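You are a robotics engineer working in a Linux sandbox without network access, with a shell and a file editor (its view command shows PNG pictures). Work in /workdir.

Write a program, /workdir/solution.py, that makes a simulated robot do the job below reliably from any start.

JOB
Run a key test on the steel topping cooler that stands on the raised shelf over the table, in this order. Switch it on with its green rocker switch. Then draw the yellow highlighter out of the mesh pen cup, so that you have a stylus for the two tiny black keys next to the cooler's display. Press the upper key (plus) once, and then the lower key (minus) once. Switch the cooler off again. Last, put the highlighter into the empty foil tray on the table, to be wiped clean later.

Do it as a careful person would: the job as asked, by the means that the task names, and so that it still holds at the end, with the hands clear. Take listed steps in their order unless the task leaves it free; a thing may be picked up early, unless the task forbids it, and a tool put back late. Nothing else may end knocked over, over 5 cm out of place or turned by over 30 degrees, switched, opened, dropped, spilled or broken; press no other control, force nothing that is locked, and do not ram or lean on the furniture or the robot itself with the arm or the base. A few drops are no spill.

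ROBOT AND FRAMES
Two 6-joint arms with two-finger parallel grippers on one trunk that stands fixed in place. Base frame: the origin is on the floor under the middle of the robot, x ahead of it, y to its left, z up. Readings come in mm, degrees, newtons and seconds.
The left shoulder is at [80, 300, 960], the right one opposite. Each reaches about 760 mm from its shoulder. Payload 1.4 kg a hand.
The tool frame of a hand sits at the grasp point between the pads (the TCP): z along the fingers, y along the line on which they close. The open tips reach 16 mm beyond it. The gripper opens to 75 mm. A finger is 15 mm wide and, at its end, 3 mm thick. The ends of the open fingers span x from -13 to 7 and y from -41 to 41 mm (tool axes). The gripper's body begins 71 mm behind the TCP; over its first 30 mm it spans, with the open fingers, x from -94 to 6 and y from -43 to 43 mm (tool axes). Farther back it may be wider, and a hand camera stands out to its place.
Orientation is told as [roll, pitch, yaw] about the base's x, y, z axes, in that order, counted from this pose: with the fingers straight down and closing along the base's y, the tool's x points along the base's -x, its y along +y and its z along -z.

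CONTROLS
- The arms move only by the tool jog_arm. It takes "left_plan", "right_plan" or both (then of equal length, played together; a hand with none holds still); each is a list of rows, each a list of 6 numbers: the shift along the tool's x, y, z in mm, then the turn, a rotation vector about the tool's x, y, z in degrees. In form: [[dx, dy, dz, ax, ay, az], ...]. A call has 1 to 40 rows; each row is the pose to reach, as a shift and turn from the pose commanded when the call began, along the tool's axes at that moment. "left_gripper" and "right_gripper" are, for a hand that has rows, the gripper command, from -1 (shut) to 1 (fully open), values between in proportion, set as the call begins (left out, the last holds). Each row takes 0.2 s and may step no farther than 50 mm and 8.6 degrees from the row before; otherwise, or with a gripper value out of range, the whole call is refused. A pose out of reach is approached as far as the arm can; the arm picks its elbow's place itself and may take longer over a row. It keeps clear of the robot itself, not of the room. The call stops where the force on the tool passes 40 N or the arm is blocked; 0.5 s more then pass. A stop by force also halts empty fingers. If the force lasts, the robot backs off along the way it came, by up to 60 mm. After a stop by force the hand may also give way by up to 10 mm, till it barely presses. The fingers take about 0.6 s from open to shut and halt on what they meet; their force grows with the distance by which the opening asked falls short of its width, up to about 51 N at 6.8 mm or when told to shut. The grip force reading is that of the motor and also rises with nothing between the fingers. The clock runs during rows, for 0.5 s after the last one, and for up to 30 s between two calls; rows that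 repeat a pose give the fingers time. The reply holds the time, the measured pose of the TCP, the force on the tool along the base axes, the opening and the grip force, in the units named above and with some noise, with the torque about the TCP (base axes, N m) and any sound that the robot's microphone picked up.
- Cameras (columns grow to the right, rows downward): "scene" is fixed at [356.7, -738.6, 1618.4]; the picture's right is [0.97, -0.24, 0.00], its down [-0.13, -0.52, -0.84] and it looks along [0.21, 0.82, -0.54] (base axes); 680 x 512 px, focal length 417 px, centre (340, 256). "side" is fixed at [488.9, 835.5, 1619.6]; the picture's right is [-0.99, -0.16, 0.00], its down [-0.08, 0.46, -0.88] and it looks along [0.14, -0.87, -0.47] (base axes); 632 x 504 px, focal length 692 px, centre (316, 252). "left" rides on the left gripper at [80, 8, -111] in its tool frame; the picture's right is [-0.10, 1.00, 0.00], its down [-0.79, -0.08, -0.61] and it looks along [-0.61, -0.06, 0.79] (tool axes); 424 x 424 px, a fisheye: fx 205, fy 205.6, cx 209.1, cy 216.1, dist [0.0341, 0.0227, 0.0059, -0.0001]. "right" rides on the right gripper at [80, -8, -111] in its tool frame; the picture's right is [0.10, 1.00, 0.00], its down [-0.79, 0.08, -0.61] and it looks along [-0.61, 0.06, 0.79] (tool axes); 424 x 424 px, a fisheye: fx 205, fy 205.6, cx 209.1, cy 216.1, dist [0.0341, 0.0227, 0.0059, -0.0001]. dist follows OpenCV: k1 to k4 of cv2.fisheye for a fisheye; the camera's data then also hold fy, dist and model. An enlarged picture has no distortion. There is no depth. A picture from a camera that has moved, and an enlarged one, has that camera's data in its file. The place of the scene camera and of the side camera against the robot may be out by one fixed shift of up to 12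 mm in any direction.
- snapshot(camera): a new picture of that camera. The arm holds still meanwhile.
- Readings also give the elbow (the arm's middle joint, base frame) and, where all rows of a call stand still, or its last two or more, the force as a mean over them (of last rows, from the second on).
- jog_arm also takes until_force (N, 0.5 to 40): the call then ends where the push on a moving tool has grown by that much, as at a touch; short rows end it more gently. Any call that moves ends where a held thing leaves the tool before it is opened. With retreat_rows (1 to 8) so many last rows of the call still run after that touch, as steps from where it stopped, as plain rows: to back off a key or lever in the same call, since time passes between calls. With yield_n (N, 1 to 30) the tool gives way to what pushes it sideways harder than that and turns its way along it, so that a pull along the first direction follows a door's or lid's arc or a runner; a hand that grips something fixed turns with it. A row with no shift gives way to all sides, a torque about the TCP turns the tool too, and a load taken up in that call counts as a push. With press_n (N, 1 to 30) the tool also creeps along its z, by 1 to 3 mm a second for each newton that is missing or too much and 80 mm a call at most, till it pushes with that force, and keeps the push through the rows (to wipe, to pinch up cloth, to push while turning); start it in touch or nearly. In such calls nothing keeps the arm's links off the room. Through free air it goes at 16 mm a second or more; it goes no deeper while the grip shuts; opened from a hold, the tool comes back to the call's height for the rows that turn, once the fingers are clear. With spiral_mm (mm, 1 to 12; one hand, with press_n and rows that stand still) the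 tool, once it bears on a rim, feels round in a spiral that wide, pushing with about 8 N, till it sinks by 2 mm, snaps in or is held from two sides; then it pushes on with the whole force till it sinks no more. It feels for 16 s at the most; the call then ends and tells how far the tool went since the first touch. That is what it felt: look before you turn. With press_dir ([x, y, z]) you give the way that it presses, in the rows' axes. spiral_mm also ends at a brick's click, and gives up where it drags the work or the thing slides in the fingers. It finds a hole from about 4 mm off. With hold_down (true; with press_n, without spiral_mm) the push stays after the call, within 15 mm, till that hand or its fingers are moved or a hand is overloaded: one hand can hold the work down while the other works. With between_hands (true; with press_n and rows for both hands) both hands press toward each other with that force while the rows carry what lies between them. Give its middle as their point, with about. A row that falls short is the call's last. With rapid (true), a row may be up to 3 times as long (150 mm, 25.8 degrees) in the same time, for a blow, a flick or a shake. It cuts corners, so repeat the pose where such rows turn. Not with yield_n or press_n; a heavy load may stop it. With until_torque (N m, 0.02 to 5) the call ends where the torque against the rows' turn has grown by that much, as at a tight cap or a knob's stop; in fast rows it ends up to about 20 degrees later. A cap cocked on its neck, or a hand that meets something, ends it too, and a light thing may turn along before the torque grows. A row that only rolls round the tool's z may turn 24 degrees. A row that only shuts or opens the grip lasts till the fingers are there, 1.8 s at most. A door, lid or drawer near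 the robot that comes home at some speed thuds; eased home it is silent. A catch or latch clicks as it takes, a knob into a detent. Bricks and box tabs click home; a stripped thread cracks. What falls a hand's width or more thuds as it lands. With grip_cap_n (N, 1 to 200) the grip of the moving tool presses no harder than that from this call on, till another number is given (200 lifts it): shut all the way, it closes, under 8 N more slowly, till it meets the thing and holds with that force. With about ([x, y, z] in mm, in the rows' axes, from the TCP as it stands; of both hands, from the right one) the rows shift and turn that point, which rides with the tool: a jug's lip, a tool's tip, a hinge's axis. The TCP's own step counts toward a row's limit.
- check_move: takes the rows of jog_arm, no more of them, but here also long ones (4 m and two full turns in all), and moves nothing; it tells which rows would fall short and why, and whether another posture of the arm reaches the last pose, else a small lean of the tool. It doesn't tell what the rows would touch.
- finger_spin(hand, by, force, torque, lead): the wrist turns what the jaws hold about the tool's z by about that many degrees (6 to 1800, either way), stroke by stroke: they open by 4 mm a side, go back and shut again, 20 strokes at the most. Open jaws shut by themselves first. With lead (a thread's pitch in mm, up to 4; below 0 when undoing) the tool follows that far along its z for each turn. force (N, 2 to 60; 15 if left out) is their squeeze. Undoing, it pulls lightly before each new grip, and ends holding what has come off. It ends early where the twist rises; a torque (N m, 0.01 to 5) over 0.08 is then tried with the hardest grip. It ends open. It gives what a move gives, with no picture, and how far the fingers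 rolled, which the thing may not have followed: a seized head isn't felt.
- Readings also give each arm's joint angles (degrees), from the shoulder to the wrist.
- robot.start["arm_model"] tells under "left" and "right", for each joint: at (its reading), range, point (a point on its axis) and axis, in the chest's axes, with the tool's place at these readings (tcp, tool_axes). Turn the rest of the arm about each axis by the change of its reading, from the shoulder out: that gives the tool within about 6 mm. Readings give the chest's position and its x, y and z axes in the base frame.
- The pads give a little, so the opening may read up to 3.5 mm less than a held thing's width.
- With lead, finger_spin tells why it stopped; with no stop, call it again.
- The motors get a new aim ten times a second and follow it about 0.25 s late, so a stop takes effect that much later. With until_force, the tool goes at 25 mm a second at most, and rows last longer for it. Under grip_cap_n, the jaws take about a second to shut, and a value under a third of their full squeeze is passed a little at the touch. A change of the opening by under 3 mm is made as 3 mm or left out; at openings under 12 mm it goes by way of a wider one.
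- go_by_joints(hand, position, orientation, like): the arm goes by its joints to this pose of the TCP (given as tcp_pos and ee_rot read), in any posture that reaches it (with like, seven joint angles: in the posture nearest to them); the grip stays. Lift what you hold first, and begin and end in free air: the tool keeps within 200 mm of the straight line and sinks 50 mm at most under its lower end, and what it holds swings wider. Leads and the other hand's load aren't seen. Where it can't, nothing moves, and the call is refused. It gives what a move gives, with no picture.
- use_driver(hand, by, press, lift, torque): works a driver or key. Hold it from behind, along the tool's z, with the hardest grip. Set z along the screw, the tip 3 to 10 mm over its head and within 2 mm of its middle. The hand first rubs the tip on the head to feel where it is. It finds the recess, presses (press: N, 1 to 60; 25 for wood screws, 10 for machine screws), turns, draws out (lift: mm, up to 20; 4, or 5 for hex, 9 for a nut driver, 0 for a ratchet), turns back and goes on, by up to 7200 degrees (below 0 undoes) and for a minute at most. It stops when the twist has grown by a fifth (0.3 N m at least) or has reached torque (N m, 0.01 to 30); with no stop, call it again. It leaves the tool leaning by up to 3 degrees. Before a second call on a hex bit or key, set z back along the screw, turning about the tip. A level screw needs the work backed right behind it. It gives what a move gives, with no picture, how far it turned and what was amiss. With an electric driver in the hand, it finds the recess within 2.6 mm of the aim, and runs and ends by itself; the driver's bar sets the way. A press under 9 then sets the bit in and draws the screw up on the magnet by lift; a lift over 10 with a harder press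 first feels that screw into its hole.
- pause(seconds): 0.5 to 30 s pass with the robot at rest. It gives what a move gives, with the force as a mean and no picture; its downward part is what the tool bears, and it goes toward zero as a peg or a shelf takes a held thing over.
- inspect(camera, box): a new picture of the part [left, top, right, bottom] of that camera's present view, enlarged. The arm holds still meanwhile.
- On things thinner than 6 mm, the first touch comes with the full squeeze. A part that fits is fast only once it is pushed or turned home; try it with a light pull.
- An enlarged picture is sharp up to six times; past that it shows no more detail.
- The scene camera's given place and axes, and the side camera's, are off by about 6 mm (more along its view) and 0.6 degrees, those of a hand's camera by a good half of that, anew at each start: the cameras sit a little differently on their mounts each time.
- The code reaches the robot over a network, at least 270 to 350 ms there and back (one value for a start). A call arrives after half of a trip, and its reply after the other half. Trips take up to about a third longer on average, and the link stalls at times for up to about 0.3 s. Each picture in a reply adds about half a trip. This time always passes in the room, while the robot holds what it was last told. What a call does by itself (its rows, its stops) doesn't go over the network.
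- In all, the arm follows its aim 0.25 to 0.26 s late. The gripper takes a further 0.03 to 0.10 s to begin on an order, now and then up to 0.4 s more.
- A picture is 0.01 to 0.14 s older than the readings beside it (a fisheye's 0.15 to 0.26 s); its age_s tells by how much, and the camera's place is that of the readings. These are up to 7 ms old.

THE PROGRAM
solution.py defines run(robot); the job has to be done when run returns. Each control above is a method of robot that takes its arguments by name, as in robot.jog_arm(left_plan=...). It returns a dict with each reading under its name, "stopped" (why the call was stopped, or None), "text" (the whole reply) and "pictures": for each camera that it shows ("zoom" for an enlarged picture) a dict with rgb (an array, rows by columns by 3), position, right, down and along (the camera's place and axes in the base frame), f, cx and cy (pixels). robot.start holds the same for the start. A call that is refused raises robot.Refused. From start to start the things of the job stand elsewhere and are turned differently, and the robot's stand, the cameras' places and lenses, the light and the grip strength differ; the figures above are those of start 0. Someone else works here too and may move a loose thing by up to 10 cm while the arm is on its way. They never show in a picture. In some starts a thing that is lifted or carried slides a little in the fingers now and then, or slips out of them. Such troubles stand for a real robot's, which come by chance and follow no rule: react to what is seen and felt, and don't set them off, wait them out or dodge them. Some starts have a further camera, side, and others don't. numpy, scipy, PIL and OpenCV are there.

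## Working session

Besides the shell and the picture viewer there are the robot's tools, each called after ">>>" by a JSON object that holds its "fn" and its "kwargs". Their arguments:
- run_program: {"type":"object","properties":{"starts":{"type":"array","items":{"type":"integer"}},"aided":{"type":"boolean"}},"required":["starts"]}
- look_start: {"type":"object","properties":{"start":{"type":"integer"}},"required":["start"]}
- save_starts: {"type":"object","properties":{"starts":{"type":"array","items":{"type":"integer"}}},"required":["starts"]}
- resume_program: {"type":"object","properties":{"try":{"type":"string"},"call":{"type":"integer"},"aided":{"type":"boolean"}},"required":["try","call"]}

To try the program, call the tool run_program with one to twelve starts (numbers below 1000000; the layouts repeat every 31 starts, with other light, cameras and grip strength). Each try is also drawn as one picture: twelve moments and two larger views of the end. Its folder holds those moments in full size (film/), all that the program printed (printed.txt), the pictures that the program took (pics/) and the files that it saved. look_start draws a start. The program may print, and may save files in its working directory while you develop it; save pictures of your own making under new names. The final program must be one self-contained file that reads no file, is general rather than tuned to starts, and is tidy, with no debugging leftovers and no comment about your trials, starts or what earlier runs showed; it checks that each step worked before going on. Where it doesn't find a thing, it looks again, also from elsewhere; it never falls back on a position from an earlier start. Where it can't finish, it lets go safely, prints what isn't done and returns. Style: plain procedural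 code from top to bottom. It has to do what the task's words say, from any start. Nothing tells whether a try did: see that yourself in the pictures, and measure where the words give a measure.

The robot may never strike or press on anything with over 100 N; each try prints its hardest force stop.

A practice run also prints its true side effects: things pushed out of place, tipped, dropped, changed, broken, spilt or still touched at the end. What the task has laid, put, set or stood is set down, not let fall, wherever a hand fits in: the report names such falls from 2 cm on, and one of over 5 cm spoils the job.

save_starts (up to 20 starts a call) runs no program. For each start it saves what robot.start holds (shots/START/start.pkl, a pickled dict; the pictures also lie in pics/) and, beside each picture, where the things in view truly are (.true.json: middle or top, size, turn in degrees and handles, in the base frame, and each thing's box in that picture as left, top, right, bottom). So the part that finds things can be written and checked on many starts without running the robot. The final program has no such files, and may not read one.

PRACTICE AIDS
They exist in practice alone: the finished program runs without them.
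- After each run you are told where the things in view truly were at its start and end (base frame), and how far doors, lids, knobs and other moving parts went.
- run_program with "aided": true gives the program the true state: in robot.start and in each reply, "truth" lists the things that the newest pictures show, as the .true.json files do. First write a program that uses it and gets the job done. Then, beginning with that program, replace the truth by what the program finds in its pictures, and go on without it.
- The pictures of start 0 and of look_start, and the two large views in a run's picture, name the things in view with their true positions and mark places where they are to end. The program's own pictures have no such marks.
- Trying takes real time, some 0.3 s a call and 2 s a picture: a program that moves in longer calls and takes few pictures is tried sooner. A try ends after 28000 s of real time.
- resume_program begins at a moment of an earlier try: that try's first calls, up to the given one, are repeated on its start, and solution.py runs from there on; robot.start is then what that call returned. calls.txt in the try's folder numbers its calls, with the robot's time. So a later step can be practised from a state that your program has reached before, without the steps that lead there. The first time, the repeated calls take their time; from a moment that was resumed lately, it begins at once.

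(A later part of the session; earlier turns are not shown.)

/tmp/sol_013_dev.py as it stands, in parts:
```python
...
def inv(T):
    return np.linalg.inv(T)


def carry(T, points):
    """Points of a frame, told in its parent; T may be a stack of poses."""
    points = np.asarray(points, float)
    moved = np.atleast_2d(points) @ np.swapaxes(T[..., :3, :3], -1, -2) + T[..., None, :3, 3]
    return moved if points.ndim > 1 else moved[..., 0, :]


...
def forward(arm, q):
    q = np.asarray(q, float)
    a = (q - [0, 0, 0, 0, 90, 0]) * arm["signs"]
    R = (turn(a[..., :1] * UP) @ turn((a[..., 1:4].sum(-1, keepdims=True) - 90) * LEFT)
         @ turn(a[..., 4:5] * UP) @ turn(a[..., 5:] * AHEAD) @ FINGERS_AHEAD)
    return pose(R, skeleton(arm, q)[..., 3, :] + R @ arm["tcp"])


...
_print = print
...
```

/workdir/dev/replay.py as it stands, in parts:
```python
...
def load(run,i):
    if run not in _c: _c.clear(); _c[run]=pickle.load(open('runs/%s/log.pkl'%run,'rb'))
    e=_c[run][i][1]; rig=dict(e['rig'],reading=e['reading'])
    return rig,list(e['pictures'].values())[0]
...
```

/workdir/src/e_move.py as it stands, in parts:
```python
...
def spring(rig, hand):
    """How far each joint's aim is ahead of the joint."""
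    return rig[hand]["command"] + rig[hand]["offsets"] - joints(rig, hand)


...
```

```bash
cd /workdir && cat > tv.sh <<'E'
# tv.sh RUN PATTERN N COUNT : trace from the Nth match on
awk "/$2/{n++} n>=$3" runs/$1/trace.txt | sed -E 's/ spring.*//; s/<attempt//; s/follow<//; s/ +/ /g; s/\.0? / /g' | grep -vE "^ pic [0-9]+$" | cut -c1-${5:-140} | head -$4
E
cat > t43.py <<'E'
from dev.replay import *
import re,solution as S
for s in (53,16,12,2,1,58):
    run='017_start%d'%s; L=open('runs/%s/trace.txt'%run).read().split('\n'); pic=0
    for i,l in enumerate(L):
        m=re.match(r'  pic (\d+)',l)
        if m: pic=int(m.group(1))
        if ' q [' in l: last=l
        if 'test drop' in l:
            rig,_=load(run,pic); q=np.array(re.search(r' q \[([^]]*)',last).group(1).split(),float); hand=last.split()[1]
            T=forward(rig[hand],q); S._print(s,l[17:50],q,carry(inv(rig['panel']),T[:3,3]))
E
python3 t43.py; bash tv.sh 017_start2 "test drop" 1 44
```

```text
53 in travel<press<press_key<attempt [ -3. -16. 101.  37. 128.  61.] [-204.9 -215.4  -94. ]
16 in travel<press<press_key<attempt [18. 21. 53. 43. 93. -8.] [-204.6 -235.4  -66.9]
12 in glide<pick_up<take_stylus<atte [ 41.  39.  51.  44. 121.  27.] [-226.7 -291.4 -213.3]
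12 in travel<press<press_key<attempt [ 26.  23.  92. -27.  98.  89.] [-154.6 -261.5  -91.1]
2 in glide<pick_up<take_stylus<swit [ 49.  43.  57.  18. 128.  17.] [-233.5 -291.9 -218.3]
2 in travel<hand_over<put_in_tray<a [ 18.  33.  86. -37.  77.  92.] [-144.6 -149.  -102.6]
1 in glide<pick_up<take_stylus<atte [-17.  -7. 106.  42. 111.  25.] [-222.2 -294.3 -218.2]
1 in travel<press<press_key<attempt [-11.  -0.  75.  46.  82. -14.] [-216.6 -176.1  -67.6]
58 in travel<press<press_key<attempt [ -5. -18. 101.  23. 118.  63.] [-187.9 -204.3  -34.5]
58 in travel<hover<put_in_tray<attem [ 5. 23. 56. 57. 77. -8.] [-215.2 -377.5 -142.3]
##### (test drop in glide<pick_up<take_stylus<switch )
##### Setback: the highlighter slipped out of the fingers
 [124s] left travel<withdraw<back_off q [ -0 -35 118 17 90 0.] miss [-0.3 -0.5 6.7]
 fingers left 0 -> 0.0
 pic 32 scene find_pen<take_stylus<switch
 pic 33 scene find_pen<take_stylus<switch
 fit_pen 1 [ 2.1 -2.4 0.7 4.7 0.6 0.4] 12.7 1.00 [588 -91.5 914 ] tilt 18
 fit_pen 1 [-2.3 0.3 -0.4 -1 1.7 -0.5] 12.3 0.99 [ 629.4 -156.6 878.1] tilt 67
 fit_pen 1 [ -0.7 2.9 -0.7 -19.2 0.7 -1.2] 12 1.00 [ 594 -104.7 905.1] tilt 16
 fingers right 75 -> 75.1
 [131s] right travel<aim_camera<pick_up q [ 32 28 66 47 121 32.] miss [-0.7 4.1 0.1]
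 pic 34 right sight_pen<pick_up<take_stylus<switch
 [135s] right travel<aim_camera<pick_up q [ 11 26 70 45 60 -31.] miss [ 1.2 -1.3 -1.9]
 pic 35 right sight_pen<pick_up<take_stylus<switch
 fit_pen 2 [-6.1 0.6 0.1 0.1 -1.8 25.3] 96.7 0.53 [ 581.8 -103.9 915.9] tilt 15
 fit_pen 2 [ 0.9 18.4 -2.9 -19.4 0.4 2.4] 17.3 0.99 [586.7 -96.6 912.2] tilt 16
 fit_pen 2 [-14.5 29.8 -17.4 -0.7 -17.6 -0 ] 154.3 0.18 [625.6 -96.9 928.8] tilt 89
 [138s] right travel<pick_up<take_stylus q [ 12 33 61 33 46 -27.] miss [-2.7 -2.1 0.2]
 fingers right 42 -> 42.0
 [143s] right glide<close_on_pen<pick_up q [ 6 25 92 15 41 -33.] miss [-0 0.8 -2.2]
 pic 36 right sight_pen<view_pen<close_on_pen<pick_up
 fit_pen 3 [ 0.7 1.1 0.9 -0.1 0.1 0.3] 18.1 0.99 [585.7 -97 913.3] tilt 15
 [145s] right glide<close_on_pen<pick_up q [ 8 28 90 12 42 -31.] miss [-0.5 -2.2 -0.3]
 pic 37 right sight_pen<view_pen<close_on_pen<pick_up
 fit_pen 3 [ 2 -1.3 -0.5 0.1 -0.1 0 ] 21.6 0.99 [584.5 -95.1 912.5] tilt 16
 [148s] right glide<close_on_pen<pick_up q [ 11 33 87 8 45 -28.] miss [-0.3 0 -0.4]
 pic 38 right sight_pen<view_pen<close_on_pen<pick_up
 fit_pen 3 [-6.8 -1.3 -0.3 -0.3 0.9 0 ] 45 0.76 [591.1 -97.2 911.7] tilt 15
 [151s] right glide<close_on_pen<pick_up q [ 11 33 86 8 45 -29.] miss [ 2.1 -0.6 1.5]
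 pic 39 right sight_pen<view_pen<close_on_pen<pick_up
 fit_pen 3 [-6.5 0.7 -1.3 0.1 -0 -0.5] 74.2 0.47 [ 596.4 -101.1 910.6] tilt 15
 [153s] right glide<close_on_pen<pick_up q [ 10 34 85 8 45 -29.] miss [-0.6 0.6 -1 ]
 pic 40 right sight_pen<view_pen<close_on_pen<pick_up
 fit_pen 3 [-2.1 0.1 -0.6 0 -0 -0.3] 85.6 0.44 [ 598.2 -102.3 910.1] tilt 15
##### Setback: the highlighter has moved
 [156s] right glide<back_off q [ 5 27 90 15 40 -34.] miss [ 2.5 -0.4 -2.4]
 [160s] right travel<withdraw<back_off q [ 0 -35 118 17 90 0.] miss [-2.7 0.3 3.2]
 fingers left 0 -> 0.0
 pic 41 scene find_pen<take_stylus<switch
 pic 42 scene find_pen<take_stylus<switch
 fit_pen 1 [ 3.1 -2 -0.3 1.6 -3 0.2] 6.6 1.00 [605.3 -87.8 912.8] tilt 14
 fit_pen 1 [-3 -0.7 -0.1 -4 2.7 -1 ] 6.2 1.00 [ 647.2 -152.6 877.3] tilt 64
 fit_pen 1 [ -1.1 2.6 1.2 -18.4 -0.1 -0.7] 8.5 1.00 [608.6 -95.5 906.4] tilt 17
 fingers right 75 -> 75.1
```

```bash
cd /workdir && cat mk.sh && wc -l src/* && cat src/a_geom.py src/b_cam.py src/c_arm.py
```

```text
#!/bin/bash
# ./mk.sh  -> dev build (with logging);  ./mk.sh final -> clean build
if [ "$1" = final ]; then cat src/*.py > solution.py; else cat src/*.py dev/dbg.py "$@" > solution.py; fi
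   81 src/a_geom.py
   97 src/b_cam.py
   60 src/c_arm.py
  126 src/d_fit.py
  118 src/d_pen.py
   36 src/d_tray.py
  333 src/e_move.py
   82 src/f_panel.py
  187 src/g_pen.py
  136 src/h_press.py
  132 src/i_tray.py
   66 src/z_run.py
 1454 total
import cv2
import numpy as np
from scipy import ndimage
from scipy.optimize import least_squares
from scipy.spatial.transform import Rotation

# ---------------------------------------------------------------- geometry (mm, degrees)

UP = np.array([0.0, 0.0, 1.0])
FINGERS_DOWN = np.diag([-1.0, 1.0, -1.0])


def unit(v):
    v = np.asarray(v, float)
    return v / (np.linalg.norm(v, axis=-1, keepdims=True) + 1e-12)


def length(v):
    return np.linalg.norm(v, axis=-1)


def turn(vector):
    return Rotation.from_rotvec(np.radians(vector)).as_matrix()


def turn_of(R):
    return np.degrees(Rotation.from_matrix(R).as_rotvec())


def pose(R, p):
    R, p = np.asarray(R, float), np.asarray(p, float)
    T = np.zeros(np.broadcast_shapes(R.shape[:-2], p.shape[:-1]) + (4, 4))
    T[..., :3, :3], T[..., :3, 3], T[..., 3, 3] = R, p, 1
    return T


def shift(p):
    return pose(np.eye(3), p)


def step(d):
    """The pose of a shift d[:3] and a turn d[3:]."""
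    d = np.asarray(d, float)
    return pose(turn(d[..., 3:]), d[..., :3])


def step_of(T):
    return np.concatenate([T[..., :3, 3], turn_of(T[..., :3, :3])], -1)


def inv(T):
    return np.linalg.inv(T)


def carry(T, points):
    """Points of a frame, told in its parent; T may be a stack of poses."""
    points = np.asarray(points, float)
    moved = np.atleast_2d(points) @ np.swapaxes(T[..., :3, :3], -1, -2) + T[..., None, :3, 3]
    return moved if points.ndim > 1 else moved[..., 0, :]


def axes(z, y):
    """The orientation with this z axis and a y axis as near to y as can be."""
    z = unit(z)
    x = unit(np.cross(y, z))
    return np.stack([x, np.cross(z, x), z], -1)


def grid(*ranges):
    return np.stack(np.meshgrid(*ranges, indexing="ij"), -1).reshape(-1, len(ranges)).astype(float)


def angle(a, b):
    return np.degrees(np.arccos(np.clip(np.sum(unit(a) * unit(b), -1), -1, 1)))


def box_distance(points, half):
    """How far points lie outside a box round the origin (below 0: inside)."""
    beyond = np.abs(points) - half
    return length(np.maximum(beyond, 0)) + np.minimum(beyond.max(-1), 0)


# ---------------------------------------------------------------- pictures

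def camera_pose(picture):
    R = np.c_[picture["right"], picture["down"], picture["along"]]
    return pose(Rotation.from_matrix(R).as_matrix(), picture["position"])


def fisheye_radius(picture, theta):
    k = picture["dist"]
    return theta * np.polyval([k[3], k[2], k[1], k[0], 1], theta ** 2)


def pixels(picture, points):
    """Where points of the camera's frame show (column, row)."""
    xy, z = points[..., :2], points[..., 2:]
    if picture.get("model") == "fisheye":
        r = length(xy)[..., None] + 1e-9
        xy = xy / r * fisheye_radius(picture, np.arctan2(r, z))
    else:
        xy = xy / np.maximum(z, 1e-3)
    return xy * [picture["f"], picture.get("fy", picture["f"])] + [picture["cx"] - 0.5, picture["cy"] - 0.5]


def rays(picture, uv):
    """Unit directions, in the camera's frame, of these pixels."""
    xy = (np.asarray(uv, float) + 0.5 - [picture["cx"], picture["cy"]]) / [picture["f"], picture.get("fy", picture["f"])]
    r = length(xy)[..., None] + 1e-9
    if picture.get("model") == "fisheye":
        table = np.linspace(0, 1.6, 400)
        theta = np.interp(r, fisheye_radius(picture, table), table)
    else:
        theta = np.arctan(r)
    return np.concatenate([xy / r * np.sin(theta), np.cos(theta)], -1)


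def room_rays(picture, uv):
    return rays(picture, uv) @ picture["pose"][:3, :3].T


def inside(picture, uv, margin=2):
    rows, columns = picture["rgb"].shape[:2]
    return np.all((uv >= margin) & (uv <= [columns - 1 - margin, rows - 1 - margin]), -1)


def sample(image, uv):
    return ndimage.map_coordinates(image, [uv[..., 1], uv[..., 0]], order=1, mode="nearest")


def colours(picture, blur=0.7):
    return cv2.GaussianBlur(picture["rgb"].astype(np.float32), (0, 0), blur)


def brightness(picture, blur=0.7):
    return colours(picture, blur).mean(2)


def blobs(mask, least):
    """The connected patches of a mask as arrays of pixels, the largest first."""
    count, labels, stats, _ = cv2.connectedComponentsWithStats(mask.astype(np.uint8))
    order = sorted(range(1, count), key=lambda i: -stats[i, cv2.CC_STAT_AREA])
    return [np.argwhere(labels == i)[:, ::-1] for i in order[:12] if stats[i, cv2.CC_STAT_AREA] >= least]


def outline(picture, T, parts, spacing=3.0, trim=0.0):
    """Points on the silhouettes of convex parts, their outward normals in the picture and their part numbers."""
    points, ahead, owner = [], [], []
    for number, part in enumerate(parts):
        seen = carry(T, part)
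        flat = seen @ axes(seen.mean(0), [0.01, 1, 0])
        hull = cv2.convexHull((1000 * flat[:, :2] / flat[:, 2:]).astype(np.float32), returnPoints=False).ravel()
        ring = np.r_[hull, hull[0]]
        sides = length(np.diff(pixels(picture, seen[ring]), axis=0)) + 1e-9
        ends = np.r_[0, np.cumsum(sides)]
        at = np.arange(spacing / 2, ends[-1], max(spacing, ends[-1] / 400))
        side = np.searchsorted(ends, at) - 1
        keep = np.minimum(at - ends[side], ends[side + 1] - at) >= trim
        at, side = at[keep], side[keep]
        first, last = part[ring[side]], part[ring[side + 1]]
        points.append(first + (last - first) * ((at - ends[side]) / sides[side])[:, None])
        ahead.append(unit(last - first))
        owner.append(np.full(len(at), number))
    points, ahead = np.concatenate(points), np.concatenate(ahead)
    tangent = unit(pixels(picture, carry(T, points + 0.05 * ahead)) - pixels(picture, carry(T, points)))
    return points, tangent[:, ::-1] * [1, -1], np.concatenate(owner)


def find_edges(image, uv, normals, reach):
    """Along each normal, the place where the image rises most steeply, and that rise."""
    offsets = np.arange(-reach - 1, reach + 1.01, 0.5)
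    profile = sample(image, uv[:, None] + offsets[:, None] * normals[:, None])
    rise = ndimage.gaussian_filter1d(profile, 1.2, axis=1, order=1, mode="nearest") * 2
    best = 1 + np.argmax((rise * (1 - 0.3 * np.abs(offsets) / (reach + 1)))[:, 1:-1], 1)
    before, peak, after = (rise[np.arange(len(uv)), best + k] for k in (-1, 0, 1))
    fine = np.clip(0.5 * (before - after) / np.minimum(before - 2 * peak + after, -1e-6), -1, 1)
    return uv + (offsets[best] + 0.5 * fine)[:, None] * normals, np.where(np.abs(offsets[best]) <= reach, peak, 0)


# ---------------------------------------------------------------- the arms' kinematics

JOINTS = [0, 1, 3, 4, 5, 6]
FINGERS_AHEAD = turn([0, -90, 0]) @ FINGERS_DOWN
AHEAD, LEFT = np.eye(3)[:2]


def arm_geometry(start, hand):
    """The links as complex numbers (outward, up) in the arm's plane at zero joint angles."""
    model, chest = start["arm_model"][hand], np.array(start["chest position"])
    q = np.array(model["at"])[JOINTS]
    point, axis = np.array(model["point"])[JOINTS] + chest, unit(np.array(model["axis"])[JOINTS])
    R = np.array(model["tool_axes"]).T
    wrist = point[5] + axis[5] * ((point[4] - point[5]) @ axis[5])
    outward = np.cross(axis[1], UP)
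    links = np.diff([point[0], point[1], point[2], point[3], wrist], axis=0) @ (outward + 1j * UP)
    links = links * np.exp(1j * np.radians(np.r_[0, np.cumsum(q[1:4])]))
    swing_axis = turn(axis[1] * (q[1:4].sum() - 90)) @ UP
    signs = np.sign([axis[0] @ UP, 1, 1, 1, axis[4] @ swing_axis, axis[5] @ R[:, 2]])
    limits = np.array(model["range"], float)[JOINTS]
    limits[2, 0] = np.degrees(np.angle(links[2] / links[1]))
    return dict(foot=point[0], links=links, signs=signs, limits=limits, tcp=R.T @ (model["tcp"] + chest - wrist))


def skeleton(arm, q):
    """Shoulder, elbow and the two wrist points."""
    yaw = np.radians(q[..., 0] * arm["signs"][0])[..., None]
    pitch = np.concatenate([np.zeros_like(yaw), np.cumsum(q[..., 1:4], -1)], -1)
    plane = np.cumsum(arm["links"] * np.exp(-1j * np.radians(pitch)), -1)
    return arm["foot"] + np.stack([plane.real * np.cos(yaw), plane.real * np.sin(yaw), plane.imag], -1)


def forward(arm, q):
    q = np.asarray(q, float)
    a = (q - [0, 0, 0, 0, 90, 0]) * arm["signs"]
    R = (turn(a[..., :1] * UP) @ turn((a[..., 1:4].sum(-1, keepdims=True) - 90) * LEFT)
         @ turn(a[..., 4:5] * UP) @ turn(a[..., 5:] * AHEAD) @ FINGERS_AHEAD)
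    return pose(R, skeleton(arm, q)[..., 3, :] + R @ arm["tcp"])


def inverse(arm, T):
    """Joint angles for a pose, and the degrees to spare at the nearest joint limit (below 0: out of reach)."""
    R = T[..., :3, :3]
    wrist = T[..., :3, 3] - R @ arm["tcp"] - arm["foot"]
    yaw = np.degrees(np.arctan2(wrist[..., 1], wrist[..., 0]))
    M = turn(-yaw[..., None] * UP) @ R @ FINGERS_AHEAD.T
    pitch = np.degrees(np.arctan2(-M[..., 2, 0], M[..., 0, 0])) + 90
    swing = np.degrees(np.arcsin(np.clip(M[..., 1, 0], -1, 1)))
    roll = np.degrees(np.arctan2(-M[..., 1, 2], M[..., 1, 1]))
    shoulder, upper, fore, short = arm["links"]
    span = length(wrist[..., :2]) + 1j * wrist[..., 2] - shoulder - short * np.exp(-1j * np.radians(pitch))
    bend = np.arccos(np.clip((abs(span) ** 2 - abs(upper) ** 2 - abs(fore) ** 2) / (2 * abs(upper * fore)), -1, 1))
    elbow = bend + np.angle(fore / upper)
    lift = np.degrees(np.angle((upper + fore * np.exp(-1j * elbow)) / span))
    elbow = np.degrees(elbow)
    q = np.stack([yaw, lift, elbow, pitch - lift - elbow, swing, roll], -1) * arm["signs"] + [0, 0, 0, 0, 90, 0]
    spare = np.minimum(q - arm["limits"][:, 0], arm["limits"][:, 1] - q).min(-1)
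    return q, spare - np.maximum(abs(span) - abs(upper) - abs(fore), 0)
```

```bash
cd /workdir && cat src/d_fit.py src/d_pen.py
```

```text
def fit_outline(picture, image, T, parts, sigma, reaches, keep=None, trim=0.0):
    """Lay a model's outline on the edges where the image rises outward.

    sigma is the doubt about the given pose (shift and turn in the model's frame), reaches the search widths in mm.
    Gives the pose, the share of the outline that met an edge, and the pose's information matrix.
    """
    prior = T
    scale = picture["f"] / length(carry(T, np.concatenate(parts).mean(0)))
    coarse = max(1.0, scale / 2)
    for reach in reaches:
        points, normals, _ = outline(picture, T, parts, 2.5 * coarse, trim * coarse)
        uv = pixels(picture, carry(T, points))
        used = inside(picture, uv, 4) & (keep(points, uv) if keep else True)
        if used.sum() < 12:
            return T, 0.0, np.zeros((6, 6))
        edges, rise = find_edges(image, uv[used], normals[used], np.ceil(2 * reach * max(scale, 1)) / 2)
        clear = rise > max(0.3 * np.percentile(rise, 75), 1e-3)
        points, normals, edges = points[used][clear], normals[used][clear], edges[clear]

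        def misses(d):
            return np.sum((pixels(picture, carry(T @ step(d), points)) - edges) * normals, -1) / coarse

        for _ in range(5):
            miss = misses(np.zeros(6))
            slope = (misses(1e-3 * np.eye(6)) - miss).T / 1e-3
            weight = 1 / (1 + (miss / (0.4 * max(reach, 1))) ** 2)
            information = slope.T @ (slope * weight[:, None])
            pull = step_of(inv(prior) @ T) / np.square(sigma)
            T = T @ step(-np.linalg.solve(information + np.diag(1 / np.square(sigma)), slope.T @ (miss * weight) + pull))
    return T, np.sum(np.abs(misses(np.zeros(6))) < 0.8) / used.sum(), information


def pattern_match(picture, image, poses, dark, light):
    """For each pose, how well the image correlates with a pattern of dark and light points."""
    pattern = np.r_[np.zeros(len(dark)), np.ones(len(light))]
    scores = []
    for chunk in np.array_split(poses, 1 + len(poses) // 3000):
        uv = pixels(picture, carry(chunk, np.r_[dark, light]))
        seen, values = inside(picture, uv), sample(image, uv)
        mean = (values * seen).sum(1, keepdims=True) / (seen.sum(1, keepdims=True) + 1e-6)
        scores.append(unit((values - mean) * seen) @ unit(pattern - pattern.mean()))
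    return np.concatenate(scores)


# ---------------------------------------------------------------- the cooler's panel
# Its frame lies in the rocker's middle: x into the cooler, y to the left, z up.

TABLE_Z = 850.0
ROCKER_Z = 1250.0
ROCKER_ON = np.array([-4.6, 0.0, 9.5])
ROCKER_OFF = np.array([-4.6, 0.0, -9.5])
PLUS_KEY = np.array([-4.0, -29.5, -39.3])
MINUS_KEY = np.array([-4.0, -29.5, -58.3])
VENTS = grid([7.6], -80.8 - 14 * np.arange(9), 28.9 - 26 * np.arange(5))
VENT = grid([0], [-2.93, 2.93], [-8.42, 8.42])
FRAMES = [grid([4.3, 7.6], [-47.7, 56.7], [-67.4, -30.7]), grid([5.7, 7.6], [-13.9, 13.9], [-16.4, 16.4])]
PANEL_DARK = np.r_[VENTS, grid([4], np.linspace(-43, 52, 12), [-63, -35]), grid([4], [-43, -15, 52], [-55, -49, -43])]
PANEL_LIGHT = np.r_[VENTS + [0, 7, 0], VENTS[:5] + [0, 14, 0], VENTS[::2] + [0, 0, 13],
                    grid([7.6], np.linspace(-43, 52, 8), [-74, -24]), grid([7.6], [-55, 62], [-62, -49, -36])]


def search_panel(picture, camera):
    """The panel's pose in the camera's frame, sought round every green spot; None if it isn't there."""
    rgb = colours(picture)
    green = (rgb[..., 1] - rgb[..., 0] > 0.15 * (rgb[..., 1] + rgb[..., 0] + 20)) & (rgb[..., 1] > rgb[..., 2] + 4)
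    gray = brightness(picture)
    for blob in blobs(green, 8):
        ray = rays(picture, blob.mean(0))
        way = camera[:3, :3] @ ray
        depths = np.geomspace(130, 1100, 130)
        depths = depths[np.abs(camera[2, 3] + depths * way[2] - ROCKER_Z) < 30 + 0.12 * depths]
        depths = depths[np.abs(np.log(np.sqrt(len(blob)) * depths / picture["f"] / 20)) < 0.6]
        if not len(depths):
            continue
        facing = np.degrees(np.arctan2(way[1], way[0]))
        trials = grid(depths, facing + np.arange(-66, 67, 6), [-4, 0, 4], np.arange(-8, 9, 2))
        R = turn(trials[:, 1:2] * UP) @ turn(trials[:, 2:3] * LEFT) @ turn(trials[:, 3:] * AHEAD)
        poses = pose(camera[:3, :3].T @ R, trials[:, :1] * ray)
        scores = pattern_match(picture, gray, poses, PANEL_DARK, PANEL_LIGHT)
        if scores.max() > 0.55:
            return poses[np.argmax(scores)]
    return None


def fit_panel(picture, guess, doubt, covers):
    """The panel's pose in the camera's frame, up to doubt mm from a guess, with its information; or None.

    covers are balls (centres in the camera's frame, and radii) that hide a part of it.
    """
    def shown(points):
        return (angle(carry(guess, points)[:, None], covers[0]) > np.degrees(covers[1] / length(covers[0]))).all(1)

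    gray = brightness(picture)
    span = np.linspace(-doubt, doubt, 2 * int(doubt / 2.5) + 1)
    poses = shift(grid(span, span, [-doubt / 2, 0, doubt / 2]) @ axes(guess[:3, 3], LEFT).T) @ guess
    scores = pattern_match(picture, gray, poses, PANEL_DARK[shown(PANEL_DARK)], PANEL_LIGHT[shown(PANEL_LIGHT)])
    parts = FRAMES + list(VENTS[shown(VENTS), None] + VENT)
    T, share, information = fit_outline(picture, gray, poses[scores.argmax()], parts, [20, 20, 20, 3, 3, 3], (4, 3, 2, 1.2), trim=1)
    return (T, information) if share > 0.4 else None


# ---------------------------------------------------------------- the fingers, as their camera sees them

FINGERTIP = np.array([6.3, 0.0, 15.6])
FINGER = FINGERTIP + [[0, 0, 0], [0, 1.4, 0], [-10, 0, 0], [-10, 1.4, 0], [-18, 0, -8], [2, 0, -25], [2, 6, -25]]


def fit_fingers(picture, tool, opening):
    """Where the point midway between the fingertips lies in the camera's frame; None if they don't stand out."""
    parts = [(FINGER + [0, opening / 2, 0]) * [1, side, 1] for side in (-1, 1)]
    gray = np.log(brightness(picture) + 30)

    def near_tip(points, uv=None):
        return (points - FINGERTIP) @ [0.85, 0, 0.52] > -10.5

    points, normals, _ = outline(picture, tool, parts, 1.5)
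    points, normals = points[near_tip(points)], normals[near_tip(points)]
    poses = shift(grid(np.arange(-11, 11.1, 0.7), np.arange(-11, 11.1, 0.7), np.arange(-14, 15, 2))) @ tool
    uv = pixels(picture, carry(poses, points))
    width = 1.2 * picture["f"] / 205
    contrast = np.minimum(sample(gray, uv + width * normals) - sample(gray, uv - width * normals), 0.4).mean(1)
    T, share, _ = fit_outline(picture, brightness(picture), poses[np.argmax(contrast)], parts,
                              [8, 8, 8, 0.01, 0.01, 0.01], (1, 0.7), near_tip)
    return carry(T, FINGERTIP) if share > 0.68 else None


# ---------------------------------------------------------------- the highlighter in pictures
# Its frame lies in its middle: x across its width, y across its thickness, z along it.
# A rest is a way in which it can lean or lie: the height of its middle over the table, and its orientation.

PEN_HALF = np.array([12.0, 7.0, 59.0])
PEN_ROUNDING = 4.0
CUP_HEIGHT = 98.0
CUP_RESTS = [(64, turn(17 * LEFT)), (54, turn(35 * AHEAD))]
OTHER_RESTS = [(7, turn(90 * AHEAD)), (12, turn(90 * LEFT)), (28, turn(68 * AHEAD)), (49, turn(90 * AHEAD))]
CORNERS = grid([-1, 1], [-1, 1], [-1, 1])


def yellowness(picture):
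    """How much yellow each pixel holds, and where it is the highlighter's kind."""
    red, green, blue = np.moveaxis(colours(picture, 0.9), 2, 0)
    yellow = np.minimum(2 * green - red - blue, red - blue)
    return yellow, yellow > 0.2 * (green + blue + 40)


def yellow_patches(picture, bridge):
    """The pixels of each yellow patch, the largest first; gaps of up to bridge pixels don't part a patch."""
    mask = yellowness(picture)[1]
    joined = cv2.dilate(mask.astype(np.uint8), np.ones((int(bridge) + 1,) * 2, np.uint8))
    patches = [blob[mask[blob[:, 1], blob[:, 0]]] for blob in blobs(joined, 1)]
    return [patch for patch in patches if len(patch) > 4 + bridge ** 2 / 2]


def core(picture, patch, level):
    """The largest unbroken part of a patch with this share of its full yellow, which reflections fall short of."""
    yellow = np.zeros(picture["rgb"].shape[:2])
    yellow[patch[:, 1], patch[:, 0]] = values = yellowness(picture)[0][patch[:, 1], patch[:, 0]]
    return blobs(yellow > level * np.percentile(values, 90), 1)[0]


def graze(picture, patch):
    """A view of a patch: the eye, and the rays from it along the patch's outline."""
    hull = cv2.convexHull((patch[:, None] + CORNERS[::2, :2] / 2).reshape(-1, 2).astype(np.float32))[:, 0]
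    ring = np.r_[hull, hull[:1]] @ [1, 1j]
    along = np.r_[0, np.cumsum(np.abs(np.diff(ring)))]
    ring = np.interp(np.linspace(0, along[-1], 100, endpoint=False), along, ring)
    tangent = np.roll(ring, -1) - np.roll(ring, 1)
    uv, rise = find_edges(-yellowness(picture)[0], np.c_[ring.real, ring.imag], unit(np.c_[tangent.imag, -tangent.real]), 3)
    clear = inside(picture, uv) & (rise > 0.15 * np.percentile(rise, 80))
    return (picture["pose"][:3, 3], room_rays(picture, uv[clear])) if clear.sum() > 30 else None


def passing(pen, eye, ways):
    """By how many mm each ray from the eye passes the highlighter. Cutting it counts half, as a face may look pale."""
    eye, ways = carry(inv(pen), eye), ways @ pen[:3, :3]
    depth = np.full(len(ways), length(eye))
    for span in (60, 8):
        depths = depth[:, None] + np.linspace(-span, span, 17)
        gap = box_distance(eye + depths[..., None] * ways[:, None], PEN_HALF - PEN_ROUNDING) - PEN_ROUNDING
        depth = depths[np.arange(len(ways)), gap.argmin(1)]
    return np.maximum(gap, gap / 2).min(1)


def overhang(pen, eye, ways):
    """By how many mm the highlighter stands out beyond a view's outline, in directions all round."""
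    frame = axes(ways.mean(0), ways[0])
    around = turn(np.arange(0, 360, 12)[:, None] * UP)[:, :2, 0].T
    seen, corners = ways @ frame, (carry(pen, CORNERS * (PEN_HALF - PEN_ROUNDING)) - eye) @ frame
    return (corners[..., :2] @ around + PEN_ROUNDING - corners[..., 2:] * (seen[:, :2] @ around / seen[:, 2:]).max(0)).max(-2)


def fit_pen(views, guess, sigma):
    """The pose that fits the views, the last one best; the fit's cost; and the share of the worst view that fits."""
    def gaps(x, measure):
        slips = np.r_[x[6:], 0, 0, 0].reshape(-1, 3)
        return [measure(guess @ step(x[:6]), eye + slip, ways) / (0.2 + length(eye - guess[:3, 3]) / 1000)
                for (eye, ways), slip in zip(views, slips)]

    def misses(x, measure, soft, weight):
        gap = np.concatenate(gaps(x, measure))
        return np.r_[weight * soft * np.sign(gap) * np.sqrt(np.log1p(np.square(gap / soft))), x / doubt]

    doubt = np.r_[sigma, np.full(3 * len(views) - 3, 2.0)]
    x = np.zeros(len(doubt))
    for stage in ((overhang, 10, 0.2), (passing, 5, 0.5), (passing, 1.5, 0.5)):
        result = least_squares(misses, x, x_scale=np.minimum(doubt, 3), ftol=1e-3, max_nfev=25, args=stage)
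        x = result.x
    return guess @ step(x[:6]), result.cost, min(np.mean(np.abs(gap) < 2.5) for gap in gaps(x, passing))


def upright(pen):
    return abs(pen[2, 2]) > 0.7


def freedom(pen, doubt):
    """The doubt about the loose highlighter's pose: lying on a face it can't tip, and leaning it hardly spins."""
    rise = np.abs(pen[2, :3])
    return doubt * np.r_[1, 1, 1, np.maximum(rise, 0.05) if rise[:2].max() > 0.995 else [1, 1, 1 - 0.7 * rise[2]]]


def loose_view(picture, patch, pen):
    """A view of the loose highlighter: of its whole patch if it stands behind the cup's mesh, else of the core."""
    return graze(picture, patch if upright(pen) else core(picture, patch, 0.4))


def search_pen(sightings, in_cup):
    """The pose of the highlighter that shows as these patches of pictures, and its views; None if no rest fits."""
    yaws = turn(np.arange(0, 360, 10)[:, None] * UP)
    guesses = []
    for height, R in CUP_RESTS + ([] if in_cup else OTHER_RESTS):
        views = [loose_view(picture, patch, R) for picture, patch in sightings]
        if all(views):
            places = [eye + ways.mean(0) * abs((TABLE_Z + height - eye[2]) / ways[:, 2].mean()) for eye, ways in views]
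            places = np.mean(places, 0) + grid(range(-18, 19, 6), range(-18, 19, 6), [0])
            poses = pose(yaws[:, None] @ R, places).reshape(-1, 4, 4)
            misses = sum(np.abs(overhang(poses, *view)).mean(1) for view in views)
            guesses.append((misses.min(), poses[misses.argmin()], views))
    guesses.sort(key=lambda guess: guess[0])
    fits = [fit_pen(views, T, freedom(T, 5 * len(views))) + (views,) for _, T, views in guesses[:3]]
    for pen, _, share, views in sorted(fits, key=lambda fit: fit[1]):
        if share > 0.55:
            return pen, views
    return None
```

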